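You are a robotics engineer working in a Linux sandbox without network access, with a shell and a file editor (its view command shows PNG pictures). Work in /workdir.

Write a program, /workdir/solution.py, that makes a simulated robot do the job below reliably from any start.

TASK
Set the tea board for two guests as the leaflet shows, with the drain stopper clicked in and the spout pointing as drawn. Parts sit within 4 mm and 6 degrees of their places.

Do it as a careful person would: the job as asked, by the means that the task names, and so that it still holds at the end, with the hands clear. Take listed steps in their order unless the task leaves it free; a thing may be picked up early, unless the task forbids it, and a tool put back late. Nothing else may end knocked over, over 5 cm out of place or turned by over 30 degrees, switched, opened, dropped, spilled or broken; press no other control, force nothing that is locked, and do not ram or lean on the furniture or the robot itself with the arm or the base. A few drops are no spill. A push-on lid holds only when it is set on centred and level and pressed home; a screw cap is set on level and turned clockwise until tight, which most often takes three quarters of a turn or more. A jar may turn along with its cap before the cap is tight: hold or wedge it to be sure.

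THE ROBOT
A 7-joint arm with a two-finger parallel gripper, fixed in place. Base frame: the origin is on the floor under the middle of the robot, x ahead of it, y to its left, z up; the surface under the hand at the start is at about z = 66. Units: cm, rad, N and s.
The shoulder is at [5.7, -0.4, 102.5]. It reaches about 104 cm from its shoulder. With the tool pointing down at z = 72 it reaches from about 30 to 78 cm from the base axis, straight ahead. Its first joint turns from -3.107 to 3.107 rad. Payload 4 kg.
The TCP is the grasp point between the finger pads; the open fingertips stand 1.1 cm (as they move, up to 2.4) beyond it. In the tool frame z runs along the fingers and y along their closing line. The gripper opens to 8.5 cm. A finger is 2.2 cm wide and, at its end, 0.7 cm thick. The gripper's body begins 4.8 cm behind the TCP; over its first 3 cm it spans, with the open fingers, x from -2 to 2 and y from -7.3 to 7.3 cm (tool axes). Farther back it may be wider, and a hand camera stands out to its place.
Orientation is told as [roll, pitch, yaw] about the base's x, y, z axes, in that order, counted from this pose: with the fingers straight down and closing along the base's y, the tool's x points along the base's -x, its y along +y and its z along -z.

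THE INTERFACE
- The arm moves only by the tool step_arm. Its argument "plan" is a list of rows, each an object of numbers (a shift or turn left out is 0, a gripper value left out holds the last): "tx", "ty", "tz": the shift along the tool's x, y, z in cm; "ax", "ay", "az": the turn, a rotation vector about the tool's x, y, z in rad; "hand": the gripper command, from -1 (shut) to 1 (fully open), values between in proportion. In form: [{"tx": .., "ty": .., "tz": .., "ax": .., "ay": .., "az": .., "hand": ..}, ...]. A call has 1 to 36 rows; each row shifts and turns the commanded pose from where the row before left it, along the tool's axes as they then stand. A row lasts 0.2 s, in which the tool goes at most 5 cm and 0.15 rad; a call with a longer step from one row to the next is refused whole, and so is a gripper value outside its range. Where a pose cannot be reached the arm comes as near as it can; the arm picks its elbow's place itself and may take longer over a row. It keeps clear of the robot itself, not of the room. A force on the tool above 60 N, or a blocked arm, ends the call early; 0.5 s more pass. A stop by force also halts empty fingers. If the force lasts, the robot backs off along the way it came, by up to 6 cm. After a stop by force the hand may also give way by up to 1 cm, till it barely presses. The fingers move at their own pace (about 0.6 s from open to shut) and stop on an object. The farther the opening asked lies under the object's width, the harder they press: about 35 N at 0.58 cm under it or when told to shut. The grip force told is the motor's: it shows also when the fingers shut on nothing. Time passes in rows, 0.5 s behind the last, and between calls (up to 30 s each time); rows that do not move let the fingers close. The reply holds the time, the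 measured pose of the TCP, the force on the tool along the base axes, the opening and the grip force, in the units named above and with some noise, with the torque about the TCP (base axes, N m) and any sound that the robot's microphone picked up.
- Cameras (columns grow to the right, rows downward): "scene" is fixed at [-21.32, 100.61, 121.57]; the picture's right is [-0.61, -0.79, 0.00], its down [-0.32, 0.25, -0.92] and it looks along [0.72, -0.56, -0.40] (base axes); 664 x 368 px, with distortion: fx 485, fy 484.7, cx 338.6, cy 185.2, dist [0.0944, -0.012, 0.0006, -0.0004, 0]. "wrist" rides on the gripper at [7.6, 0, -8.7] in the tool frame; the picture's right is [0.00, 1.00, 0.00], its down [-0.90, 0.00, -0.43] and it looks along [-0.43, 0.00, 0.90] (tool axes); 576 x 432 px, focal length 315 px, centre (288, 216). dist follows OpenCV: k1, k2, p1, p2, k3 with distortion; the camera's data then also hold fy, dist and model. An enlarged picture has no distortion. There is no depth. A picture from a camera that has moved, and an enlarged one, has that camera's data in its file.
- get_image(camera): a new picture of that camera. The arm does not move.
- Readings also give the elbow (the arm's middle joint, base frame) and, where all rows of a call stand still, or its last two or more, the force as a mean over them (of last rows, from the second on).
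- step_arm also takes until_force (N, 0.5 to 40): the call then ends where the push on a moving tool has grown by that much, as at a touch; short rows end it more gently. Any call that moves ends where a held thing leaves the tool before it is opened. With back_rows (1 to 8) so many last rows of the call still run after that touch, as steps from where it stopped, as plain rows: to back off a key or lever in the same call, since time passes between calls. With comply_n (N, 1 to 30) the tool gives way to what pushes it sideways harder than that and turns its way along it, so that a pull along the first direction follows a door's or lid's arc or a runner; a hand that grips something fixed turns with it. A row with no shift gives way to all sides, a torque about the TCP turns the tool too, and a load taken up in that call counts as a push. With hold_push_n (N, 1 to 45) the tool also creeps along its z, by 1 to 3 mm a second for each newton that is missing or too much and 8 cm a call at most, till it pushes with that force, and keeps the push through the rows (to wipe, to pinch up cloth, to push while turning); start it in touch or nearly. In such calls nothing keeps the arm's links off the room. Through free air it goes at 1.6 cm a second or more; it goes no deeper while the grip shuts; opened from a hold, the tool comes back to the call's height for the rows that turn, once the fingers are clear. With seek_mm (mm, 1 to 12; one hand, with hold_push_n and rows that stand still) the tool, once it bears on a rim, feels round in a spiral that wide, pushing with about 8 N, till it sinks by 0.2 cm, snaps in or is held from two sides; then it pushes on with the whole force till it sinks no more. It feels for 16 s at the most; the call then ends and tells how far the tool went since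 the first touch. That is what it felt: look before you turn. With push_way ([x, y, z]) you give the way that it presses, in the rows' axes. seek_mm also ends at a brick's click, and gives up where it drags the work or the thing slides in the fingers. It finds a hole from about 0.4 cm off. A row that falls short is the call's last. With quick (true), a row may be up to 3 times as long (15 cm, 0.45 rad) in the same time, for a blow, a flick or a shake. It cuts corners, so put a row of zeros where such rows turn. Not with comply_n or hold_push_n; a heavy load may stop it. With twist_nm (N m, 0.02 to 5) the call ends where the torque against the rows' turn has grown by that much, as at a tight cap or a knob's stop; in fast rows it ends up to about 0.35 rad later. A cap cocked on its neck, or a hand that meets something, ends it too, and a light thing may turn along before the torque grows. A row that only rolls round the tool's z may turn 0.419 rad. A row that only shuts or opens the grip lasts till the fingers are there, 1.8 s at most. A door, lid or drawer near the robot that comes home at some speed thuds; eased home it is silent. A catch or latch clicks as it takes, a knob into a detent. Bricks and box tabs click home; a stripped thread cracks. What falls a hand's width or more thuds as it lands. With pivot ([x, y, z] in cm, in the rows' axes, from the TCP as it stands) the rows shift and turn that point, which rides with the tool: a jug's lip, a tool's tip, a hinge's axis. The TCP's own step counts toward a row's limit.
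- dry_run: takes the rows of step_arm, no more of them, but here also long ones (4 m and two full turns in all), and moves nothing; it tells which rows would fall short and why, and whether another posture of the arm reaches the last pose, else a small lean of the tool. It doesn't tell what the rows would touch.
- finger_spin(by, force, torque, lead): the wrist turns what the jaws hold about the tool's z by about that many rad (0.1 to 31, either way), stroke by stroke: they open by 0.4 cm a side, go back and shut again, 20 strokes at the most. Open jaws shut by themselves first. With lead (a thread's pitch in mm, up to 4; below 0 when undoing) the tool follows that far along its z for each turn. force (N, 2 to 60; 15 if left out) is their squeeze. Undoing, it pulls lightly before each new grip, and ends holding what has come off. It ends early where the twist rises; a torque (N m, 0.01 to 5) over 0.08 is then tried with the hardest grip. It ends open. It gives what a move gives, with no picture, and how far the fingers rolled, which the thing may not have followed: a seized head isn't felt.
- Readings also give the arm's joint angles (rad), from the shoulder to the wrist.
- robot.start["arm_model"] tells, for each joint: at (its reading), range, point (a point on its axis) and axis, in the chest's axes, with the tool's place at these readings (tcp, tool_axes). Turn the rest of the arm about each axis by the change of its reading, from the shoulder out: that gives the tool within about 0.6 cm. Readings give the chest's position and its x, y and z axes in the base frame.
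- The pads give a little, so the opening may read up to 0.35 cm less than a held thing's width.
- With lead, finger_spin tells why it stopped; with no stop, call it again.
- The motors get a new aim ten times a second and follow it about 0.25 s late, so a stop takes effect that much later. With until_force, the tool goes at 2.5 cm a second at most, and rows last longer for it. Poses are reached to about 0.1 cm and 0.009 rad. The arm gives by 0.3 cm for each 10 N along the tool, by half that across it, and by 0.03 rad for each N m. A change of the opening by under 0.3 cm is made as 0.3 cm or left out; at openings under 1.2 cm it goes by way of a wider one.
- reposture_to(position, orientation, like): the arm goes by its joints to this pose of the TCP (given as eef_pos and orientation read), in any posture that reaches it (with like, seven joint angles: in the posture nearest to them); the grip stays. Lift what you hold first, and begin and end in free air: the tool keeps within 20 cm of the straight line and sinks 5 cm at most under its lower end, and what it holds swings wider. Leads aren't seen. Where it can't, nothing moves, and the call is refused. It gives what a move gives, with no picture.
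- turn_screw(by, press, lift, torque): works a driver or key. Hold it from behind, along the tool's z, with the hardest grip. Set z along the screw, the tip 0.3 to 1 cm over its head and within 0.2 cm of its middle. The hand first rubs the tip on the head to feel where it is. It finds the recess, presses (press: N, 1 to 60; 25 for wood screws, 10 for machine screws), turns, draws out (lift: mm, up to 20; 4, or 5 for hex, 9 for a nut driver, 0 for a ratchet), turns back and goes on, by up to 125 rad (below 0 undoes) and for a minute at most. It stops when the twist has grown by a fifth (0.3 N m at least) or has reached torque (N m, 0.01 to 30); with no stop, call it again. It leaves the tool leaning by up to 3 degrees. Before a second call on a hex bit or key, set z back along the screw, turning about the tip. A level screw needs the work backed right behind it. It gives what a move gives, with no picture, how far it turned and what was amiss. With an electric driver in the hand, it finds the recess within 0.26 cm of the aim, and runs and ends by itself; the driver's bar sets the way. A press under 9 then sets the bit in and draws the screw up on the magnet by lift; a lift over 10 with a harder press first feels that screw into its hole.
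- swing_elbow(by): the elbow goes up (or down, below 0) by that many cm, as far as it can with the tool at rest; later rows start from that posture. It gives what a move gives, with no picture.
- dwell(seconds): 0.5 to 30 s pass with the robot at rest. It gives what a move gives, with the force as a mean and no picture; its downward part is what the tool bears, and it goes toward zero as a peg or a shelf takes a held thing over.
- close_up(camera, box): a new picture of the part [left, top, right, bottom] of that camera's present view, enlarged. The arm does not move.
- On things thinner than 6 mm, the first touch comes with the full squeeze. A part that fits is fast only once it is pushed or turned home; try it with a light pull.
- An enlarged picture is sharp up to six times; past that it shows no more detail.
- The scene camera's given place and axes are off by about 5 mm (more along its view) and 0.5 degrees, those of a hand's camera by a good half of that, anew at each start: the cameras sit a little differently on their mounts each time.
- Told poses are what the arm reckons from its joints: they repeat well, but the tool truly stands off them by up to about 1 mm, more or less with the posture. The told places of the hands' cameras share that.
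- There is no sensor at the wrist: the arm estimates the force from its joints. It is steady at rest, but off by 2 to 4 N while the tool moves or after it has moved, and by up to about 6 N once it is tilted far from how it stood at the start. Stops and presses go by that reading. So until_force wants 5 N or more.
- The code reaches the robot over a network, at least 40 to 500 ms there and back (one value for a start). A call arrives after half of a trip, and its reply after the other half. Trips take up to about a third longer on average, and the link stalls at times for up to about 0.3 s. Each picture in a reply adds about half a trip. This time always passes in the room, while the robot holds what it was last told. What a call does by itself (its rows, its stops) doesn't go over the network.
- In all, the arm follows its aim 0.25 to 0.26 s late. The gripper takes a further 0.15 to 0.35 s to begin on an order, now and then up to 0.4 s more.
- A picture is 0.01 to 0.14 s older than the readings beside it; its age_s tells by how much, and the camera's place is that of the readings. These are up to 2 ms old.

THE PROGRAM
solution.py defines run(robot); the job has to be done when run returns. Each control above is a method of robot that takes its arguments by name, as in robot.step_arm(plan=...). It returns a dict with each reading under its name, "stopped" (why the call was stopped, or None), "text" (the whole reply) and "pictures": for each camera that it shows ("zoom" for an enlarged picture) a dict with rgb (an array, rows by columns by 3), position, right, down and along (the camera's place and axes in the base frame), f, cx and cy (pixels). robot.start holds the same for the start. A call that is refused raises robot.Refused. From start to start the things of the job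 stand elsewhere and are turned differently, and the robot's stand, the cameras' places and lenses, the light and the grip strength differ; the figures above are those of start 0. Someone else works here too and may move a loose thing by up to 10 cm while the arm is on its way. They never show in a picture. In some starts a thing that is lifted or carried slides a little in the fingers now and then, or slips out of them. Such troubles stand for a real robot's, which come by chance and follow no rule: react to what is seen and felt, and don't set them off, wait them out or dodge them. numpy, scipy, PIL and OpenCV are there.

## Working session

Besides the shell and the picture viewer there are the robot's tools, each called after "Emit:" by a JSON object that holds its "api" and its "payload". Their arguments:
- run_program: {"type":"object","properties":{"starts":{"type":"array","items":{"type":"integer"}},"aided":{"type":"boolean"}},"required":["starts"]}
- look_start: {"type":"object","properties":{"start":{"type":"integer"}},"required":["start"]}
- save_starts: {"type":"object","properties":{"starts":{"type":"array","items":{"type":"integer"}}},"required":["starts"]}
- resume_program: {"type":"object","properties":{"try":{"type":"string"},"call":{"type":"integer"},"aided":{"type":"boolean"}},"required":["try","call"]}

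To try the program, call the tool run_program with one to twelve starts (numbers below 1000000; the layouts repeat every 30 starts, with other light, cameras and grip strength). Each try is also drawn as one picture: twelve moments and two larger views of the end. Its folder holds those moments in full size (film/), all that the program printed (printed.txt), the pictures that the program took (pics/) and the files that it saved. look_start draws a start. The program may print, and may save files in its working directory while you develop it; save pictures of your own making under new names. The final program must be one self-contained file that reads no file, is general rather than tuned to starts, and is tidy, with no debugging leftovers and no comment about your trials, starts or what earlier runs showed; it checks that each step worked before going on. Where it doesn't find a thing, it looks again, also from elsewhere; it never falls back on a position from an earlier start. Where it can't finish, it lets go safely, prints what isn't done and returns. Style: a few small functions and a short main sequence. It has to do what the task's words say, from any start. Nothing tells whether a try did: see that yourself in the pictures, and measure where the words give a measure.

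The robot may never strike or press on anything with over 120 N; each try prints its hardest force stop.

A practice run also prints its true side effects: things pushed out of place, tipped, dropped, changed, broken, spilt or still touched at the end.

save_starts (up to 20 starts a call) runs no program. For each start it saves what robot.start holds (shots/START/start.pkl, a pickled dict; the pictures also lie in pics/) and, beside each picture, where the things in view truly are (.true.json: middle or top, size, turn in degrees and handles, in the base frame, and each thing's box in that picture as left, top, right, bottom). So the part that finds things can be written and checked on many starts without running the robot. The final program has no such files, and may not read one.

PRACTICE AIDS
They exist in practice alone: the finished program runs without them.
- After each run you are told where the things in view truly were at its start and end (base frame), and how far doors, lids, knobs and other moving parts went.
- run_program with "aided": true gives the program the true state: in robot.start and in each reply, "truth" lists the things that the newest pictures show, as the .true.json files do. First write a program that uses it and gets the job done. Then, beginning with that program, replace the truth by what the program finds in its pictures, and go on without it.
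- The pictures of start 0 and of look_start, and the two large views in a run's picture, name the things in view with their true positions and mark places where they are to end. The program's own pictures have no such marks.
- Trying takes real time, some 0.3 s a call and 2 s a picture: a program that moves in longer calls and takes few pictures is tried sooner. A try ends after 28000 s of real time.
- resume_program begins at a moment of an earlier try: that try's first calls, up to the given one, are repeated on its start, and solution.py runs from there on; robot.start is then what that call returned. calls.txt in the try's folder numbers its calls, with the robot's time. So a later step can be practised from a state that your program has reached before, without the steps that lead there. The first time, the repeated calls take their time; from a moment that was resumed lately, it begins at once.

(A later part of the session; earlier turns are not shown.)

```bash
cd /workdir; cat src/a_geometry.py src/b_shapes.py src/c_hand.py
```

```text
"""Sets the tea board for two guests as its leaflet shows.

Every thing has an edge model that is fitted to pictures of the wrist camera. Each part is
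looked at, gripped, measured in the hand, set down and looked at again. Units: cm, rad, N.
"""
from dataclasses import dataclass
from itertools import product

import cv2
import numpy as np
from scipy.ndimage import gaussian_filter1d, maximum_filter
from scipy.optimize import least_squares
from scipy.spatial.transform import Rotation

TAU = 2 * np.pi
UP = np.array([0.0, 0.0, 1.0])
TABLE_Z = 66.0


class Trouble(Exception):
    """A step did not work out."""


class Lost(Trouble):
    """A thing is not where it was taken to be."""

    def __init__(self, thing, how):
        super().__init__(f"the {thing.kind} {how}")
        self.thing = thing


# ---------------------------------------------------------------- poses (4 x 4 matrices)

def frame(position=(0, 0, 0), axes=np.eye(3)):
    pose = np.eye(4)
    pose[:3, :3], pose[:3, 3] = axes, position
    return pose


def upright(x, y, z, yaw=0.0):
    cos, sin = np.cos(yaw), np.sin(yaw)
    return frame((x, y, z), [[cos, -sin, 0], [sin, cos, 0], [0, 0, 1]])


def shifted(pose, by):
    return frame(pose[:3, 3] + by, pose[:3, :3])


def nudged(pose, step):
    """The pose shifted by step[:3] and turned about its origin by the vector step[3:]."""
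    return frame(pose[:3, 3] + step[:3], Rotation.from_rotvec(step[3:]).as_matrix() @ pose[:3, :3])


def apply(pose, points):
    return np.asarray(points, float) @ pose[:3, :3].T + pose[:3, 3]


def yaw_of(pose):
    return np.arctan2(pose[1, 0], pose[0, 0])


def lean_of(pose):
    return np.arccos(min(1.0, pose[2, 2]))


def apart(a, b):
    return np.hypot(*(a[:2, 3] - b[:2, 3]))


def wrap(angle, period=TAU):
    return (angle + period / 2) % period - period / 2


def unit(vectors):
    return vectors / (np.linalg.norm(vectors, axis=-1, keepdims=True) + 1e-9)


# ---------------------------------------------------------------- shapes
# An edge is a row of point, tangent and offset. The offset carries the point from the core
# of a rounded body out to its outline. A solid is a rounded box standing on the thing's
# base: middle x, y, half sizes x, y, corner radius, top.

def ring(radius, z, x=0.0, y=0.0, count=32, offset=0.0):
    a = np.arange(count) * TAU / count
    cos, sin, one = np.cos(a), np.sin(a), np.ones(count)
    return np.c_[x + radius * cos, y + radius * sin, z * one, -sin, cos, 0 * one, offset * one]


def line(start, end, count, offset=0.0):
    start, end = np.array(start, float), np.array(end, float)
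    share = (np.arange(count)[:, None] + 0.5) / count
    tail = np.tile([*unit(end - start), offset], (count, 1))
    return np.hstack([start + share * (end - start), tail])


def rod(start, end, radius, count):
    return np.vstack([line(start, end, count, radius), line(start, end, count, -radius)])


def outline(corners, z, spacing):
    sides = zip(corners, corners[1:] + corners[:1])
    return np.vstack([line((*a, z), (*b, z), max(1, round(np.hypot(*np.subtract(a, b)) / spacing)))
                      for a, b in sides])


def oblong(x, y, z, spacing):
    return outline([(-x, -y), (x, -y), (x, y), (-x, y)], z, spacing)


def hexagon(x, y, z):
    return outline([(0, -y), (x, -y / 2), (x, y / 2), (0, y), (-x, y / 2), (-x, -y / 2)], z, 0.35)


def grate_slots():
    edges = []
    for x in 1.4 * np.arange(-4, 5):
        for side in (-1, 1):
            edges += [line((x + dx, side * 1.35, 1.03), (x + dx, side * 8.05, 1.03), 3) for dx in (-0.15, 0.15)]
            edges += [line((x - 0.1, side * y, 1.03), (x + 0.1, side * y, 1.03), 1) for y in (1.35, 8.05)]
    return np.vstack(edges)


def sheet(x, up):
    """A point of the leaflet's leaning sheet, from the middle of its lower edge."""
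    return x, 0.454 * up, 0.891 * up


@dataclass
class Grip:
    width: float            # between the pads
    height: float           # of the gripped spot above the part's base
    lowest: float           # that a fingertip may come above the part's base
    turn: float = None      # of the hand on the part, also reversed; None is any
    max_tilt: float = 0.7
    y: float = 0.0          # of the gripped spot
    cost: float = 0.0


@dataclass
class Shape:
    edges: list
    period: float           # of its yaw symmetry; 0 is round
    colour: str
    spots: np.ndarray       # where that colour shows
    solids: list
    grips: list = ()
    least: float = 0.4      # support of its edges from which it counts as seen

    def __post_init__(self):
        self.edges = np.vstack(self.edges)
        self.spots = self.spots[:, :3]
        self.solids = np.array(self.solids, float)
        self.radius = np.hypot(self.edges[:, 0], self.edges[:, 1]).max()
        self.height = self.solids[:, 5].max()


DRAIN = (7.5, 3.0)
SHAPES = {
    "board": Shape(
        [oblong(16, 11, 5.5, 0.6), oblong(13.85, 8.84, 4.55, 1.0),
         line((-0.5, -8, 4.55), (-0.5, 8, 4.55), 16), line((0.5, -8, 4.55), (0.5, 8, 4.55), 16),
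         ring(0.8, 2.6, *DRAIN)],
        TAU, "black", np.vstack([oblong(15.3, 10.3, 5.5, 4), ring(0.25, 2.2, *DRAIN, count=6)]),
        [(0, 9.9, 16, 1.1, 0, 5.5), (0, -9.9, 16, 1.1, 0, 5.5), (14.9, 0, 1.1, 11, 0, 5.5),
         (-14.9, 0, 1.1, 11, 0, 5.5), (0, 0, 0.5, 9, 0, 4.6), (0, 0, 16, 11, 0, 2.1)], least=0.55),
    "leaflet": Shape(
        [line(sheet(-21, up), sheet(21, up), 30) for up in (0.2, 1.1, 9.7, 18.4, 29.7)]
        + [line(sheet(x, 1), sheet(x, 27), 20) for x in (-21, -6.7, 6.7, 21)],
        TAU, "white", np.vstack([line(sheet(x, 1), sheet(x, 26), 12) for x in (-19.7, 19.7)]
                                + [line(sheet(-20, 1.6), sheet(20, 1.6), 12)]),
        [(0, 9.7 + k * 0.75, 21, 9.7 - k * 0.75, 0, 2.95 * (k + 1)) for k in range(9)], least=0.27),
    "stopper": Shape(
        [ring(1.16, 1.91, count=40), rod((0, 0, 0.6), (0, 0, 1.7), 1.18, 3)],
        0, "yellow", ring(0.6, 1.9, count=8), [(0, 0, 0, 0, 1.2, 1.9)], [Grip(2.37, 1.35, 0.65)]),
    "grate": Shape(
        [oblong(7.27, 9.52, 1.03, 0.5), grate_slots()],
        np.pi, "yellow", oblong(6.6, 8.8, 0.9, 2), [(0, 0, 7.25, 9.5, 0, 0.9), (0, 0, 0, 0, 0.7, 2.8)],
        [Grip(1.38, 2.1, 1.15, max_tilt=0.97)], least=0.62),
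    "teapot": Shape(
        [ring(1.89, 5.0), ring(0.3, 2.6, count=40, offset=2.74),
         rod((-3.6, 0, 2.4), (-4.9, 0, 4.6), 0.44, 10), rod((3.3, 0, 4.2), (4.3, 0, 4.2), 0.3, 10)],
        TAU, "red", ring(2.45, 4.2, count=16),
        [(0, 0, 0, 0, 3.0, 5.0), (-4, 0, 1.2, 0, 0.45, 5.1), (4, 0, 1.1, 0, 0.35, 4.0)],
        [Grip(6.0, 2.5, 1.4)]),
    "lid": Shape(
        [ring(2.25, 0.95, count=48), ring(0.63, 2.75, count=12)],
        0, "red", ring(1.5, 1.3, count=12), [(0, 0, 0, 0, 2.25, 1.0), (0, 0, 0, 0, 1.3, 1.55), (0, 0, 0, 0, 0.65, 2.9)],
        [Grip(1.3, 2.35, 1.7)]),
    "pitcher": Shape(
        [ring(2.71, 6.65, count=40), ring(2.37, 6.65, count=40), rod((0, 0, 1), (0, 0, 3.5), 2.78, 5)],
        0, "green", ring(2.35, 6.6, count=16), [(0, 0, 0, 0, 2.8, 6.6)], [Grip(5.5, 4.6, 3.4)]),
    "sieve": Shape(
        [ring(2.83, 2.75, count=40), ring(2.57, 2.75, count=24), ring(2.0, 1.76), ring(1.41, 0.25, count=16)],
        0, "white", ring(2.0, 2.7, count=16), [(0, 0, 0, 0, 2.82, 2.7)], [Grip(5.6, 2.25, 1.7)]),
    "tortoise": Shape(
        [hexagon(1.65, 2.19, 1.48), hexagon(1.14, 1.51, 2.27), hexagon(0.45, 0.59, 2.59),
         ring(0.07, 1.52, 0, -2.9, 16, 0.55)],
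        TAU, "green", np.vstack([ring(1.0, 2.1, count=10), ring(0.2, 1.7, 0, -2.9, 6)]), [(0, 0, 0.8, 1.2, 0.9, 2.5), (0, -2.85, 0, 0.2, 0.6, 1.9)],
        [Grip(3.4, 1.1, 0.3, np.pi / 2), Grip(5.8, 1.3, 0.3, 0.0, y=-0.65, cost=5)]),
    "coaster": Shape(
        [oblong(5.5, 2.7, 1.33, 0.45), ring(1.42, 1.31, -2.7), ring(1.42, 1.31, 2.7)],
        np.pi, "wood", oblong(4.9, 2.1, 1.3, 1.5), [(0, 0, 5.5, 2.7, 0, 1.3)],
        [Grip(5.4, 0.9, 0.25, 0.0), Grip(5.4, 1.1, 0.65, 0.0, max_tilt=0.3, cost=4)]),
    "tall cup": Shape(
        [ring(1.73, 5.27), ring(1.36, 5.27), rod((0, 0, 1.5), (0, 0, 4.5), 1.66, 4)],
        0, "white", ring(1.4, 5.2, count=16), [(0, 0, 0, 0, 1.67, 5.2)], [Grip(3.3, 4.0, 2.9)]),
    "wide cup": Shape(
        [ring(2.53, 3.06, count=40), ring(2.18, 3.06, count=40), ring(0.95, 0.65, count=8)],
        0, "white", ring(1.9, 3.1, count=16), [(0, 0, 0, 0, 2.5, 3.1)], [Grip(4.95, 2.5, 1.6)]),
}


@dataclass(eq=False)
class Thing:
    kind: str
    pose: np.ndarray
    base: "Thing" = None    # that it was set on

    def __post_init__(self):
        self.shape = SHAPES[self.kind]

    def points(self):
        """Points on its edges and under them on its base."""
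        edges = self.shape.edges[::3, :3]
        return apply(self.pose, np.vstack([edges, edges * (1, 1, 0)]))


def clearance(points, things, floating=False):
    """From each point to the nearest thing; things that are not floating reach down to the floor."""
    least = np.full(points.shape[:-1], 99.0)
    for thing in things:
        x, y, z = np.moveaxis((points - thing.pose[:3, 3]) @ thing.pose[:3, :3], -1, 0)
        for mid_x, mid_y, half_x, half_y, radius, top in thing.shape.solids:
            beside = box_distance(abs(x - mid_x) - half_x, abs(y - mid_y) - half_y) - radius
            least = np.minimum(least, box_distance(beside, np.maximum(z - top, -z) if floating else z - top))
    return least


def box_distance(a, b):
    return np.hypot(np.maximum(a, 0), np.maximum(b, 0)) + np.minimum(np.maximum(a, b), 0)


# ---------------------------------------------------------------- the hand's body

CAMERA_PLACE = np.array([7.6, 0.0, -8.7])
FULL_OPENING = 8.5
RELEASE_GAP = 1.0


def fingertip(opening):
    """How far the fingertips stand beyond the TCP; the fingers swing on parallel links."""
    return np.sqrt(5.75 ** 2 - (opening / 2 - 0.57) ** 2) - 3.25


def finger_blocks(opening):
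    """Convex blocks of both fingers: x range and the corners of the section in y, z."""
    y, z = opening / 2, fingertip(opening)
    knuckle = (6.2 + 0.085 * opening, -6.4 - 0.28 * opening)
    blocks = [((-1.1, 1.1), [(y, z), (y + 0.75, z), (y + 0.75, z - 3.8), (y, z - 3.8)]),
              ((-0.9, 0.9), [(y + 0.7, z - 0.5), (y + 1.45, z - 0.8), (y + 1.45, z - 4), (y + 0.7, z - 4)]),
              ((-1.95, 1.95), [(y + 0.2, z - 4), (y + 1.4, z - 4), (2.2, -7.8), (0.7, -7.8)]),
              ((-1.35, 1.35), [(y + 1.2, z - 4.2), (y + 3.1, z - 4.6), knuckle, (3.5, -9)])]
    return [(xs, np.array(corners) * (side, 1)) for xs, corners in blocks for side in (-1, 1)]


def block_points(xs, corners, spacing):
    rim = np.vstack([corners, outline([tuple(c) for c in corners], 0, spacing)[:, :2]])
    return np.vstack([np.c_[np.full(len(rim), x), rim]
                      for x in np.linspace(*xs, 1 + int(np.ceil((xs[1] - xs[0]) / spacing)))])


def hand_points(opening):
    """Points on the fingers, the gripper's body, the wrist and the cameras, in the tool frame."""
    boxes = [((-2, 2), 3.2, -4.8, -7), ((6.3, 10.3), 1.7, -6.9, -11), ((-5.7, -3.7), 1.7, -6.8, -11.5),
             ((4, 7.9), 4.7, -12, -15.5)]
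    points = [block_points(xs, corners, 1.2) for xs, corners in finger_blocks(opening)]
    points += [block_points(xs, [(-y, a), (y, a), (y, b), (-y, b)], 2.5) for xs, y, a, b in boxes]
    points += [ring(4.0 if z > -13 else 4.8, z, count=12)[:, :3] for z in np.arange(-7.5, -36, -3.5)]
    return np.vstack(points)
```

```bash
cd /workdir; cat src/d_vision.py src/e_find.py
```

```text
# ---------------------------------------------------------------- pictures

class View:
    """A picture of the wrist camera, with the fingers masked out."""

    def __init__(self, picture, hand, opening, mount):
        left, _, right = np.linalg.svd(np.c_[picture["right"], picture["down"], picture["along"]])
        self.told = frame(picture["position"], left @ right)
        self.pose = self.told @ mount
        self.focal, self.middle = picture["f"], np.array([picture["cx"], picture["cy"]]) - 0.5
        self.rgb = cv2.GaussianBlur(np.asarray(picture["rgb"], np.float32), (0, 0), 0.7)
        self.tone = np.log(self.rgb + 25)
        self.grain = np.median(np.linalg.norm(np.diff(self.tone, axis=1), axis=2))
        self.free = np.zeros(self.rgb.shape[:2], np.uint8)
        self.free[3:-3, 3:-3] = 1
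        for xs, corners in finger_blocks(opening):
            hull = cv2.convexHull(self.pixels(apply(hand, block_points(xs, corners, 9))).astype(np.int32))
            cv2.fillConvexPoly(self.free, hull, 0)
            cv2.polylines(self.free, [hull], True, 0, int(self.focal / 30))

    def pixels(self, points):
        local = (points - self.pose[:3, 3]) @ self.pose[:3, :3]
        uv = self.focal * local[..., :2] / np.maximum(local[..., 2:], 1.0) + self.middle
        return np.clip(uv, -9000, 9000).astype(np.float32)

    def read(self, image, points):
        uv = self.pixels(points)
        values = cv2.remap(image, uv.reshape(len(uv), -1, 2), None, cv2.INTER_LINEAR)
        return values.reshape(uv.shape[:-1] + image.shape[2:])

    def shows(self, points):
        return self.read(self.free, points) > 0

    def pixel_size(self, point):
        return np.linalg.norm(point - self.pose[:3, 3]) / self.focal


def colour_share(view, shape, pose, covers=()):
    """The share of the shape's spots in view that have its colour."""
    spots = apply(pose, shape.spots)
    spots = spots[view.shows(spots) & ~covered(view, spots, covers)]
    if len(spots) < 3:
        return 0.0
    red, green, blue = np.log(view.read(view.rgb, spots) + 5).T
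    return COLOURS[shape.colour](red - green, green - blue, green).mean()


COLOURS = {     # tests on log(red / green), log(green / blue) and log(green)
    "black": lambda warm, yellow, light: (abs(warm) < 0.25) & (yellow < 0.4) & (light < 4.9),
    "white": lambda warm, yellow, light: (-0.19 < warm) & (warm < 0.11) & (yellow < 0.35) & (light > 3.8),
    "yellow": lambda warm, yellow, light: (-0.08 < warm) & (warm < 0.28) & (yellow > 0.18) & (light > 4.2),
    "green": lambda warm, yellow, light: (warm < -0.07) & (yellow - 2 * warm > 0.38),
    "red": lambda warm, yellow, light: (warm > 0.2) & (yellow < warm + 0.05),
    "wood": lambda warm, yellow, light: (warm > -0.03) & (yellow < warm + 0.2),
}


# ---------------------------------------------------------------- fitting a shape to a picture

@dataclass
class Fit:
    pose: np.ndarray
    support: float          # share of the edges in view that were found, less what chance gives
    in_view: float          # share of the edges that are in view
    score: float = 0.0      # the support, less for spots of a wrong colour


class Scan:
    """The picture's edges along short lines across each of a shape's edges."""

    def __init__(self, view, edges, pose, span, covers=()):
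        core, tangent = apply(pose, edges[:, :3]), edges[:, 3:6] @ pose[:3, :3].T
        across = np.cross(tangent, unit(view.pose[:3, 3] - core))
        normal = unit(across)
        points = core + edges[:, 6:] * normal
        usable = view.shows(points) & (np.linalg.norm(across, axis=1) > 0.35) & ~covered(view, points, covers)
        self.in_view, self.count = usable.mean(), usable.sum()
        self.points, self.normal, tangent = points[usable], normal[usable], tangent[usable]
        self.slope = np.hstack([self.normal, np.cross(self.points - pose[:3, 3], self.normal)])
        self.fine = max(view.pixel_size(pose[:3, 3]), 0.035)
        self.step = self.fine / 2
        half = int(span / self.step) + 6
        self.offsets = self.step * np.arange(-half, half + 1)
        if self.count:
            self.find_peaks(view, tangent)

    def find_peaks(self, view, tangent):
        lines = self.points[:, None] + self.offsets[:, None] * self.normal[:, None]
        tone = sum(view.read(view.tone, lines + k * self.fine * tangent[:, None]) for k in (-1.3, 0, 1.3)) / 3
        rise = np.linalg.norm(gaussian_filter1d(tone, 0.9, axis=1, order=1), axis=2) * 2
        before, after = np.roll(rise, 1, 1), np.roll(rise, -1, 1)
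        floor = 0.02 + 1.5 * view.grain
        is_peak = (rise > before) & (rise >= after) & view.shows(lines)
        self.strength = is_peak * rise ** 4 / (rise ** 4 + floor ** 4)
        bend = np.minimum(before - 2 * rise + after, -1e-6)
        self.places = self.offsets + self.step * np.clip(0.5 * (before - after) / bend, -1, 1)

    def search(self, spread, rng):
        """The step of the pose, of about this spread, that lays most edges on peaks."""
        steps = np.zeros((1, 6))
        travel = np.sqrt(np.mean((self.slope ** 2) @ spread ** 2))
        rows = np.arange(self.count)
        for share in (1.0, 0.4, 0.15):
            blur = max(self.fine * 0.7, travel * share / 3) / self.step
            near = np.minimum(gaussian_filter1d(self.strength, blur, axis=1) * blur * 2.5, 1 + 0.1 * blur)
            tries = 1500 // len(steps)
            steps = np.vstack([steps, np.repeat(steps, tries, 0) + rng.normal(size=(tries * len(steps), 6)) * spread * share])
            index = np.rint((steps @ self.slope.T - self.offsets[0]) / self.step).astype(int)
            score = near[rows, np.clip(index, 0, len(self.offsets) - 1)].mean(1)
            score -= 0.004 * ((steps / (spread + 1e-9)) ** 2).sum(1)
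            steps = steps[np.argsort(-score)[:25]]
        return steps[0]

    def pairs(self, expected):
        """For each edge the offset of the peak that goes with it, and a weight."""
        weight = self.strength * np.exp(-0.5 * ((self.places - expected[:, None]) / self.fine) ** 2)
        rows, best = np.arange(self.count), weight.argmax(1)
        return self.places[rows, best], weight[rows, best]

    def support(self):
        found = [self.pairs(np.full(self.count, k * self.fine))[1].mean() for k in (0, -4, -3, 3, 4)]
        chance = 0.7 * np.mean(found[1:])
        return (found[0] - chance) / (1 - chance)


def fit(view, shape, guess, spread, covers=()):
    """Refines a pose; spread is its doubt in x, y, z and about these axes."""
    spread = np.array(spread, float)
    span = 2.5 * (spread[:3].max() + spread[3:].max() * shape.radius)
    scan = Scan(view, shape.edges, guess, span, covers)
    if scan.count < 12:
        return Fit(guess, 0.0, scan.in_view)
    step = scan.search(spread, np.random.default_rng(0))
    for _ in range(3):
        scan = Scan(view, shape.edges, nudged(guess, step), 0.1, covers)
        if scan.count < 12:
            return Fit(guess, 0.0, scan.in_view)
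        more = np.zeros(6)
        for _ in range(3):
            offset, weight = scan.pairs(scan.slope @ more)
            weighted = scan.slope.T * weight / (2 * scan.fine) ** 2
            prior = 1 / (spread + 1e-5) ** 2
            more = np.linalg.solve(weighted @ scan.slope + np.diag(prior), weighted @ offset - prior * step)
        step = step + more
    pose, support = nudged(guess, step), scan.support()
    return Fit(pose, support, scan.in_view, support * (0.3 + 0.7 * colour_share(view, shape, pose, covers)))


def covered(view, points, things):
    """Which of the points lie behind one of the things."""
    if not things:
        return np.zeros(len(points), bool)
    rays = points[:, None] + np.arange(0.3, 10, 0.4)[:, None] * unit(view.pose[:3, 3] - points)[:, None]
    return clearance(rays, things, floating=True).min(1) < 0


# ---------------------------------------------------------------- searching a picture

def plan_field(view, xs, ys, z):
    """Edge directions (doubled angles, as complex numbers) of the picture laid on a level plane."""
    fine_x, fine_y = (np.linspace(v[0], v[-1], 2 * len(v) - 1) for v in (xs, ys))
    points = np.stack([*np.meshgrid(fine_x, fine_y), np.full((len(fine_y), len(fine_x)), z)], -1)
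    tone = view.read(view.tone, points)
    rise = cv2.Sobel(tone, -1, 1, 0) / 8 + 1j * cv2.Sobel(tone, -1, 0, 1) / 8
    free = cv2.erode(view.read(view.free, points), np.ones((3, 3), np.uint8))
    doubled = (rise ** 2).sum(2) * free
    real, imag, power = (cv2.GaussianBlur(a, (0, 0), 1.0)[::2, ::2]
                         for a in (doubled.real, doubled.imag, np.abs(doubled)))
    around = cv2.GaussianBlur(np.sqrt(power), (0, 0), 3.0)
    return (real + 1j * imag) / (power + 0.7 * around ** 2 + (0.012 + view.grain) ** 2)


def sweep(view, shape, z, fields, count):
    """Likely upright poses of the shape on the level z, anywhere in the picture."""
    cell = 0.25 if shape.radius < 7 else 0.5 if shape.radius < 14 else 0.8
    eye, along = view.pose[:3, 3], view.pose[:3, 2]
    middle = eye + along * (z - eye[2]) / min(along[2], -0.5)
    half = int((0.9 * (eye[2] - z) * 315 / view.focal + 6) / cell)
    xs, ys = (middle[k] + cell * np.arange(-half, half + 1) for k in (0, 1))
    edges = shape.edges[np.abs(shape.edges[:, 5]) < 0.95]
    edges = edges[::max(1, len(edges) // 70)]
    normal = unit(np.cross(edges[:, 3:6], UP))
    points = edges[:, :3] + edges[:, 6:] * normal
    places, directions = points[:, 0] + 1j * points[:, 1], (normal[:, 0] - 1j * normal[:, 1]) ** 2
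    levels = np.round(points[:, 2] / (2 * cell)) * 2 * cell + z
    pad = int(22 / cell) if cell > 0.5 else int(13 / cell)
    for level in set(levels) - {key[1] for key in fields if key[0] == cell}:
        fields[cell, level] = np.pad(plan_field(view, xs, ys, level).astype(np.complex64), pad + 12)
    size = len(xs)
    best, best_yaw = np.full((size, size), -1.0, np.float32), np.zeros((size, size))
    turns = max(1, int(shape.period * shape.radius / (2.2 * cell)))
    for yaw in np.arange(turns) * shape.period / turns:
        cells, total = places * np.exp(1j * yaw) / cell, np.zeros((size, size), np.complex64)
        for at, direction, level in zip(cells, directions.astype(np.complex64), levels):
            row, column = pad + 12 + round(at.imag), pad + 12 + round(at.real)
            total += fields[cell, level][row:row + size, column:column + size] * direction
        score = (total * np.exp(-2j * yaw)).real / len(cells)
        best_yaw[score > best] = yaw
        best = np.maximum(best, score)
    rows, columns = np.nonzero((best == maximum_filter(best, 7)) & (best > 0.08))
    order = np.argsort(-best[rows, columns])[:count]
    return [upright(xs[c], ys[r], z, best_yaw[r, c]) for r, c in zip(rows[order], columns[order])], cell


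def detect(view, kind, z, fields):
    """Fits of what may be things of this kind that stand on the level z."""
    shape, fits = SHAPES[kind], []
    guesses, cell = sweep(view, shape, z, fields, 8)
    for guess in guesses:
        if colour_share(view, shape, guess) < 0.3:
            continue
        spread = (cell, cell, 0.08, 0, 0, 1.3 * cell / shape.radius * (shape.period > 0))
        fits.append(fit(view, shape, guess, spread))
    return fits


def calibrate(views, board):
    """The camera's true seat on its mount and the board's pose, from views of the board."""
    pairs = []
    for view in views:
        seen = fit(view, SHAPES["board"], board, (0.4, 0.4, 0.3, 0.005, 0.005, 0.01))
        if seen.support > 0.65 and seen.in_view > 0.5:
            scan = Scan(view, SHAPES["board"].edges, seen.pose, 0.1)
            offset, weight = scan.pairs(np.zeros(scan.count))
            rays = apply(np.linalg.inv(view.pose), scan.points + offset[:, None] * scan.normal)
            planes = scan.normal @ view.pose[:3, :3]
            planes = unit(planes - unit(rays) * (planes * unit(rays)).sum(1, keepdims=True))
            pairs.append((view.told, apply(np.linalg.inv(seen.pose), scan.points), planes * weight[:, None]))
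    if len(pairs) < 3:
        raise Trouble("the board was not seen well enough to check the camera")
    start = upright(*board[:2, 3], TABLE_Z, yaw_of(board))
    doubt = np.array([0.3, 0.3, 0.3, 0.005, 0.005, 0.005, 5, 5, 0.04, 1])

    def poses(x):
        return nudged(np.eye(4), x[:6]), nudged(start, np.r_[x[6:9], 0, 0, x[9]])

    def misses(x):
        mount, pose = poses(x)
        return np.concatenate([(apply(np.linalg.inv(told @ mount) @ pose, points) * planes).sum(1) / 0.3
                               for told, points, planes in pairs] + [x / doubt])

    return poses(least_squares(misses, np.zeros(10), x_scale=doubt).x)


# ---------------------------------------------------------------- telling things from look-alikes

HALF_TURN = upright(0, 0, 0, np.pi)


def attest(views, thing, covers):
    """Sets the thing's pose to what the views show; tells how well they agree that it is there."""
    shape = thing.shape
    spread = (0.25, 0.25, 0.05, 0, 0, 0.3 / shape.radius * (shape.period > 0))
    fits = [(fit(view, shape, thing.pose, spread, covers), view) for view in views]
    fits = [(seen, view) for seen, view in fits if seen.in_view > 0.4]
    if not fits:
        return 0.0
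    weights = np.array([(seen.in_view * 0.13 / view.pixel_size(thing.pose[:3, 3])) ** 2 for seen, view in fits])
    scores = np.array([max(seen.score, 0.01) for seen, _ in fits])
    steps = [np.r_[seen.pose[:2, 3] - thing.pose[:2, 3], 0, 0, 0, wrap(yaw_of(seen.pose) - yaw_of(thing.pose))]
             for seen, _ in fits]
    thing.pose = nudged(thing.pose, np.average(steps, axis=0, weights=weights * scores ** 2))
    return weights @ scores / (weights.sum() + 0.1)


def alike(a, b):
    turn = wrap(yaw_of(a.pose) - yaw_of(b.pose), a.shape.period or 1e-6)
    return a.kind == b.kind and apart(a.pose, b.pose) < 0.6 and abs(turn) * a.shape.radius < 0.8


def overlaps(thing, others):
    return (clearance(thing.points() + 0.3 * UP, others).min() < -0.5
            or any(clearance(other.pose[:3, 3] + 0.5 * UP, [thing], True) < 0 for other in others))


def sightings(views, kinds, levels, known):
    """Things of these kinds that seem to stand on these levels, with their scores, best first."""
    fits = []
    for view, z in product(views, levels):
        fields = {}
        fits += [(seen, kind, z) for kind in kinds for seen in detect(view, kind, z, fields)]
    found = []
    for seen, kind, z in sorted(fits, key=lambda one: -one[0].score * one[0].in_view):
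        thing = Thing(kind, upright(*seen.pose[:2, 3], z, yaw_of(seen.pose)))
        if seen.support > 0.28 and seen.in_view > 0.4 and not overlaps(thing, known):
            if not any(alike(thing, other) and other.pose[2, 3] == z for other in found):
                found += [thing] + [Thing(kind, thing.pose @ HALF_TURN)] * (thing.shape.period == TAU)
    return sorted([(attest(views, thing, known), thing) for thing in found], key=lambda one: -one[0])


def find(views, kinds, known, levels=(TABLE_Z,)):
    """The best attested thing for each of the kinds, as far as the views show one beside those known."""
    wanted, things = list(kinds), []
    for score, thing in sightings(views, dict.fromkeys(kinds), levels, known):
        if score > thing.shape.least and thing.kind in wanted and not overlaps(thing, things):
            wanted.remove(thing.kind)
            things.append(thing)
    return things
```

```bash
cd /workdir; cat src/f_arm.py src/g_grasp.py; cat dev/logshim.py dev/logs.py
```

```text
# ---------------------------------------------------------------- the arm

SHOULDER = np.array([6.0, 0.0, 102.5])
UPPER_ARM, FOREARM, HAND_LENGTH = 42.08, 31.43, 30.95
FINGERS_DOWN = np.diag([-1.0, 1.0, -1.0])
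LONGEST_REACH = 72.6        # from the shoulder to the wrist, with the elbow still a little bent
LOOSE_TOP = TABLE_Z + 6.6   # no loose part stands higher


def hand_axes(azimuth, tilt):
    """The hand with its camera toward the azimuth and its fingers leaning that way by tilt."""
    return Rotation.from_euler("yz", [tilt, azimuth + np.pi]).as_matrix() @ FINGERS_DOWN


def wrist_of(hand):
    return hand[..., :3, 3] - HAND_LENGTH * hand[..., :3, 2] - SHOULDER


def heading_of(point):
    return np.arctan2(point[1] - SHOULDER[1], point[0] - SHOULDER[0])


def strain(hands):
    """How awkward these hand poses are with the elbow up; infinite where they are out of reach."""
    wrist = wrist_of(hands)
    reach = np.linalg.norm(wrist, axis=1)
    elbow = np.arccos(np.clip((reach ** 2 - UPPER_ARM ** 2 - FOREARM ** 2) / (2 * UPPER_ARM * FOREARM), -1, 1))
    pitch = np.arcsin(wrist[:, 2] / reach) - np.arcsin(np.minimum(UPPER_ARM * np.sin(elbow) / reach, 1))
    heading = np.arctan2(wrist[:, 1], wrist[:, 0])
    forearm = Rotation.from_euler("yz", np.c_[np.pi / 2 - pitch, heading]).as_matrix()
    local = np.swapaxes(forearm, 1, 2) @ hands[:, :3, :3]
    bend = np.arccos(np.clip(local[:, 2, 2], -1, 1))
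    swivel = np.arctan2(local[:, 1, 2], local[:, 0, 2])
    twist = np.arctan2(-local[:, 2, 1], local[:, 2, 0])
    turn = wrap(np.arctan2(hands[:, 0, 1], -hands[:, 1, 1]) - heading)
    cost = (6 * np.maximum(0.65 - elbow, 0) + 0.12 * np.minimum(twist ** 2, 2 + turn ** 2) + 0.1 * swivel ** 2
            + 4 * np.maximum(0.3 - bend, 0) + 3 * np.maximum(bend - 1.7, 0))
    fits = (reach < LONGEST_REACH) & (elbow < 2.35) & (bend < 1.95) & (abs(turn) < 2.7)
    return np.where(fits & ((abs(twist) < 2.75) | (abs(swivel) > 2)), cost, np.inf)


def drawn_in(hand):
    """The pose, moved level toward the shoulder if it is too far out."""
    wrist = wrist_of(hand)
    radius = np.hypot(*wrist[:2])
    excess = max(0.0, radius - np.sqrt(LONGEST_REACH ** 2 - wrist[2] ** 2))
    return shifted(hand, -excess / radius * wrist * (1, 1, 0))


def arc(start, end, pull):
    """Poses from start to end round the shoulder, pulled in halfway, that never overwind the wrist."""
    ends = []
    for hand in (start, end):
        wrist = wrist_of(hand)
        heading, azimuth = np.arctan2(wrist[1], wrist[0]), np.arctan2(hand[0, 1], -hand[1, 1])
        rest = Rotation.from_matrix(hand_axes(azimuth, 0).T @ hand[:3, :3]).as_rotvec()
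        ends.append(np.r_[heading, np.hypot(*wrist[:2]), hand[2, 3], wrap(azimuth - heading), rest])
    change = ends[1] - ends[0]
    length = np.linalg.norm(change[:3] * (70, 1, 1)) + 2 * pull + 20 * np.linalg.norm(change[4:])
    count = 1 + int(max(length / 4.2, (abs(change[0] + change[3]) + np.linalg.norm(change[4:])) / 0.135))
    poses = []
    for share in np.linspace(0, 1, count + 1):
        heading, radius, z, turn, *rest = ends[0] + share * change
        radius -= pull * np.sin(np.pi * share)
        axes = hand_axes(heading + turn, 0) @ Rotation.from_rotvec(rest).as_matrix()
        x, y, _ = SHOULDER + radius * np.array([np.cos(heading), np.sin(heading), 0]) + HAND_LENGTH * axes[:, 2]
        poses.append(drawn_in(frame((x, y, z), axes)))
    return poses


def route(start, end, body, things):
    """The lowest way from start up, across and down to end on which the body's points stay clear."""
    def raised(hand, level):
        return shifted(hand, UP * max(0.0, level - apply(hand, body)[:, 2].min()))

    for lift, pull in sorted(product(range(0, 28, 2), (0, 8, 16)), key=lambda way: way[0] + way[1] / 2):
        level = LOOSE_TOP + 1.5 + lift
        poses = arc(raised(start, level), raised(end, level), pull)
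        points = np.array([apply(hand, body) for hand in poses])
        if points[..., 2].min() > LOOSE_TOP + 1 and clearance(points, things).min() > 2:
            return poses + [end]
    raise Trouble("there is no clear way for the hand")


def rows_along(start, poses, stride):
    rows = []
    for last, goal in zip([start] + poses, poses):
        axes, shift = last[:3, :3], goal[:3, 3] - last[:3, 3]
        turn = Rotation.from_matrix(axes.T @ goal[:3, :3]).as_rotvec()
        count = int(np.ceil(max(np.linalg.norm(shift), np.linalg.norm(turn) * 32) / stride - 1e-3))
        for _ in range(count):
            step = np.r_[shift @ axes, turn] / count
            rows.append(dict(zip(("tx", "ty", "tz", "ax", "ay", "az"), step.tolist())))
            axes = axes @ Rotation.from_rotvec(turn / count).as_matrix()
    return rows or [{}]


class Arm:
    def __init__(self, robot):
        self.robot, self.snaps = robot, 0
        self.grasp = None       # while a part is held
        self.note(robot.start)

    def note(self, reply):
        axes = Rotation.from_euler("xyz", reply["orientation"]).as_matrix() @ FINGERS_DOWN
        self.pose, self.opening = frame(reply["eef_pos"], axes), reply["gripper_width"]
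        self.snaps += any(sound in str(reply.get("heard")) for sound in ("snap", "click"))
        if self.grasp:
            self.grasp.part.pose = self.pose @ np.linalg.inv(self.grasp.hand)

    def step(self, rows, **options):
        """Runs the rows; tells whether they were stopped."""
        reply, grasp = self.robot.step_arm(plan=rows, **options), self.grasp
        self.note(reply)
        if grasp and (self.opening < grasp.grip.width - 0.6 or "left the tool" in str(reply["stopped"])):
            self.grasp = None
            self.set_opening(grasp.grip.width + RELEASE_GAP)
            raise Lost(grasp.part, "slipped out of the fingers")
        return bool(reply["stopped"])

    def arrives(self, poses, stride, **options):
        """Goes through the poses; tells whether it got to the last without a stop."""
        rows = rows_along(self.pose, poses, stride)
        for first in range(0, len(rows), 36):
            if self.step(rows[first:first + 36], **options):
                return False
        return np.linalg.norm(self.pose[:3, 3] - poses[-1][:3, 3]) < 1

    def follow(self, poses, stride=4.7):
        if not self.arrives(poses, stride):
            raise Trouble("the hand did not get where it was sent")

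    def rise(self, height, stride=1.5):
        self.arrives([drawn_in(shifted(self.pose, UP * height))], stride)

    def touch(self, goal, force=6):
        """Creeps toward the goal; tells whether it met something on the way."""
        return not self.arrives([goal], 0.15, until_force=force)

    def set_opening(self, width):
        if abs(width - self.opening) > 0.15:
            self.step([{"hand": float(np.clip(2 * width / FULL_OPENING - 1, -1, 1))}])

    def reposture(self, hand):
        """Goes there by the joints, to the posture with the elbow up."""
        wrist = wrist_of(hand)
        self.note(self.robot.reposture_to(
            position=hand[:3, 3].tolist(),
            orientation=Rotation.from_matrix(hand[:3, :3] @ FINGERS_DOWN).as_euler("xyz").tolist(),
            like=[float(np.arctan2(wrist[1], wrist[0])), 0.5, 0, 1.4, 0, 1.0, 0]))


# ---------------------------------------------------------------- choosing a grasp

TILTS = (0, 0.15, 0.3, 0.45, 0.58, 0.7, 0.79, 0.88, 0.97, -0.15, -0.3, -0.45, -0.6)
ALL_TURNS = np.arange(36) * TAU / 36
GAPS = ((1.8, 0.0), (1.1, 1.0), (0.7, 4.0))     # of the open fingers over the part's width, and its cost


@dataclass
class Grasp:
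    cost: float
    part: Thing
    grip: Grip
    hand: np.ndarray        # its pose in the part's frame
    opening: float
    origin: np.ndarray = None       # the part's pose when it was picked up


def hand_on_part(grip, turn, tilt):
    """The hand's pose in the part's frame, with the pads' lowest corner near the gripped spot."""
    axes, sin = hand_axes(turn, tilt), np.sin(tilt)
    depth = (grip.height - grip.lowest - (1.1 - 0.6 * abs(sin)) * abs(sin)) / np.cos(tilt)
    return frame((0, grip.y, grip.height) + axes @ (0.6 * sin, 0, min(depth, 1.6) - fingertip(grip.width)), axes)


def pose_costs(hands, opening, things):
    """Strain plus crowding for each hand pose, from which the hand must also be able to rise."""
    lifted = hands.copy()
    lifted[:, 2, 3] += 6
    costs = np.maximum(strain(hands), strain(lifted))
    usable = np.isfinite(costs)
    points = np.swapaxes(hands[usable, :3, :3] @ hand_points(opening).T + hands[usable, :3, 3:], 1, 2)
    for thing in things:
        near = points[:, points[..., 2].min(0, initial=999) < thing.pose[2, 3] + thing.shape.height + 1.5]
        if near.size and apart(thing.pose, hands[0]) < thing.shape.radius + 32:
            gap = clearance(near, [thing]).min(1)
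            costs[usable] += np.where(gap < 0.12, np.inf, 2.5 * np.maximum(1.3 - gap, 0) ** 2)
    return costs


def like_turns(period):
    return np.arange(0, TAU - 0.01, period) if period else ALL_TURNS


def choose_grasp(part, target, period, things):
    """The best grasp for getting the part to the target, whose yaw repeats with the period."""
    best = Grasp(np.inf, part, None, None, None)
    others = [thing for thing in things if thing is not part]
    for grip, tilt in product(part.shape.grips, TILTS):
        if abs(tilt) > grip.max_tilt or grip.cost + 2.5 * tilt ** 2 > best.cost:
            continue
        turns = ALL_TURNS + (grip.turn or 0)
        hands = np.array([hand_on_part(grip, turn, tilt) for turn in turns])
        there = pose_costs(target @ hands, grip.width + RELEASE_GAP, others)
        there = np.min([np.roll(there, round(turn / ALL_TURNS[1])) for turn in like_turns(period)], 0)
        every = 1 if grip.turn is None else len(turns) // 2
        for gap, extra in GAPS:
            opening = min(grip.width + gap, FULL_OPENING)
            costs = pose_costs(part.pose @ hands[::every], opening, things) + there[::every]
            costs += grip.cost + extra + 2.5 * tilt ** 2 + 0.5 * abs(tilt)
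            if costs.min() < best.cost:
                best = Grasp(costs.min(), part, grip, hands[::every][costs.argmin()], opening)
    return best


def choose_release(grasp, target, period, things):
    """The target, turned by the multiple of the period that suits the hand best."""
    others = [thing for thing in things if thing is not grasp.part]
    targets = np.array([target @ upright(0, 0, 0, turn) for turn in like_turns(period)])
    costs = pose_costs(targets @ grasp.hand, grasp.grip.width + RELEASE_GAP, others)
    return targets[costs.argmin()]




# ---- development only: logging
import pickle, traceback
NAMES={'draining tea board':'board','bamboo grate':'grate','twin coaster':'coaster','tall aroma cup':'tall cup','wide tasting cup':'wide cup','clay teapot':'teapot','clay teapot lid':'lid','sharing pitcher':'pitcher','leaf sieve':'sieve','clay tortoise':'tortoise','drain stopper':'stopper','leaflet':'leaflet'}
ORIGIN={'tortoise':(0,0.65,0),'leaflet':(0,-9.65,0),'teapot':(0.08,0,0)}
def true_things(T):
    out=[]
    for t in T:
        if t['name'] in NAMES:
            th=Thing(NAMES[t['name']],upright(*t['centre'][:2],t['foot_top_z'][0],np.radians(t['yaw']))@frame(ORIGIN.get(NAMES[t['name']],(0,0,0)))); th.raw=t; out.append(th)
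    return out
LOG=[]; DEV=open('dev.txt','w'); STATE={'clock':0,'truth':[],'n':0}
np.set_printoptions(precision=2,suppress=True)
def say(*a): print('%4d #%d'%(STATE['clock'],STATE['n']),*a,file=DEV,flush=True)
print_=print
def print(*a,**k):
    if k: return print_(*a,**k)
    say('PRINT',*a); print_(*a)
class Spy:
    def __init__(s,robot): s.r=robot; s.start=robot.start; s.Refused=robot.Refused
    def __getattr__(s,name):
        def call(**k):
            r=getattr(s.r,name)(**k); STATE['n']+=name!='dry_run'; STATE['clock']=r.get('clock',STATE['clock']); STATE['last']=r
            if 'joint angles' in r: STATE['joints']=r['joint angles']
            if r.get('stopped') and 'as was asked' not in r['stopped']: say('STOPPED',r['stopped'][:200],r.get('eef_pos'),r.get('joint angles'))
            if 'heard' in r: say('HEARD',r['heard'])
            if 'short' in r['text']: say('SHORT',[l[:200] for l in r['text'].split('\n') if 'short' in l],r.get('joint angles'))
            if name=='get_image': STATE['truth']=r.get('truth',[]); STATE['pic']=r['pictures']['wrist']
            return r
        return call
_look=Scene.look
def look(self):
    v=_look(self); import sys
    LOG.append(dict(tag=sys._getframe(1).f_code.co_name,pic=STATE['pic'],hand=self.arm.pose,opening=self.arm.opening,truth=STATE['truth'],mount=self.mount,n=STATE['n'],
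                    things=[(t.kind,t.pose.copy()) for t in self.things],held=self.arm.grasp.part.kind if self.arm.grasp else None))
    return v
Scene.look=look
def versus(thing):
    c=[t for t in true_things(STATE['truth']) if t.kind==thing.kind]
    if not c: return ''
    t=min(c,key=lambda t:apart(t.pose,thing.pose))
    return 'err %s yaw %.1f true tilt %d'%(thing.pose[:3,3]-t.pose[:3,3],np.degrees(wrap(yaw_of(thing.pose)-yaw_of(t.pose),thing.shape.period or 1e-6)),t.raw['tilt'])
_sfit=Scene.fit; SUP=[]
def sfit(self,*a,**k):
    f=_sfit(self,*a,**k); SUP.append('%.2f/%.1f'%(f.support,f.in_view)); return f
Scene.fit=sfit
_measure=Scene.measure
def measure(self,view,thing,*a,**k):
    import sys
    SUP.clear(); p=thing.pose; who=sys._getframe(1).f_code.co_name; ok='MISSED'
    try: _measure(self,view,thing,*a,**k); ok='ok'
    finally: say('   ',who,thing.kind,ok,SUP,'moved',thing.pose[:3,3]-p[:3,3],versus(thing))
Scene.measure=measure
_held=Scene.measure_held
def held(self,view):
    thing=self.arm.grasp.part; SUP.clear(); p=thing.pose; ok='MISSED'
    try: _held(self,view); ok='ok'
    finally: say('    held',thing.kind,ok,SUP,'moved',thing.pose[:3,3]-p[:3,3],'lean %.1f'%np.degrees(lean_of(thing.pose)),versus(thing),'w',self.arm.opening)
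Scene.measure_held=held
_pick=pick_up
def pick_up(scene,grasp):
    say('pick',grasp.part.kind,grasp.part.pose[:3,3],'grip %.1f'%grasp.grip.cost,'tilt %.2f cost %.1f gap %.1f'%(np.arcsin(grasp.hand[2,0]),grasp.cost,grasp.opening-grasp.grip.width)); return _pick(scene,grasp)
_lower=lower
def lower(scene,target,*a):
    ok=_lower(scene,target,*a); say('    touch',ok,(scene.arm.grasp.part.pose[:3,3]-target[:3,3]),np.array(STATE['joints'])); return ok
_sits=sits_right
def sits_right(scene,place,*a):
    ok=_sits(scene,place,*a); say('    sits',place.kind,ok,'%.2f'%error_of(scene,place) if place.part else ''); return ok
_sight=sightings
def sightings(views,kinds,*a):
    f=_sight(views,kinds,*a)
    for k in kinds: say('    sighted',k,[(round(float(s),2),*t.pose[:3,3].round(1).tolist(),round(np.degrees(yaw_of(t.pose)))) for s,t in f if t.kind==k][:3])
    return f
_search=search
def search(scene,thing):
    say('SEARCH',thing.kind,thing.pose[:3,3]); p=_search(scene,thing); say('FOUND',p[:3,3],versus(Thing(thing.kind,p))); return p
_mis=misplaced
def misplaced(scene,places):
    global attest
    _att=attest; sc=[]
    def attest(*a): sc.append(_att(*a)); return sc[-1]
    w=_mis(scene,places); attest=_att
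    say('FINAL',[p.kind for p in w],[(p.kind[:4],round(float(s),2),round(float(error_of(scene,p)),2)) for p,s in zip(places,sc[1:])])
    T={}
    for l in LOG[-3:]:
        for t in true_things(l['truth']): T[t.kind,round(t.pose[0,3]),round(t.pose[1,3])]=t
    T=list(T.values())
    if T:
        b=[t for t in T if t.kind=='board'][0]; out=[]
        for p in places:
            spot=np.array(p.spot)+(p.on.spot if p.on else 0); c=[t for t in T if t.kind==p.kind]
            if not c: continue
            t=min(c,key=lambda t:apart(t.pose,b.pose@frame(spot))); rel=np.linalg.inv(b.pose)@t.pose
            out.append((p.kind,np.hypot(*(rel[:2,3]-spot[:2])),abs(rel[2,3]-spot[2]),abs(np.degrees(wrap(yaw_of(rel),t.shape.period or 1e-6))),t.raw['tilt']))
        say('TRUE',' '.join('%s %.2f/%.2f/%d/%d'%o for o in out))
        print_('worst',len(out),*['%s %.2f'%(max(out,key=lambda o:o[i])[0],max(o[i] for o in out)) for i in (1,2,3,4)])
    return w
_run=run
def run(robot):
    try: _run(Spy(robot))
    except Exception: say(traceback.format_exc()); print_('CRASH')
    finally: pickle.dump(LOG,open('log.pkl','wb'))
from ds import *
np.set_printoptions(precision=2,suppress=True,linewidth=200)
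def load_log(run):
    L=pickle.load(open(run+'/log.pkl','rb'))
    for l in L:
        raw=[t for t in l['truth'] if t['name'] in NAMES]
        l['W']=[Thing(k,p) for k,p in true_things(raw)]
        for t,r in zip(l['W'],raw): t.tilt=r['tilt']
        l['run']=run
    return L
def view_of(l,m=None): return View(l['pic'],l['hand'],l['opening'],l['mount'] if m is None else m)
```

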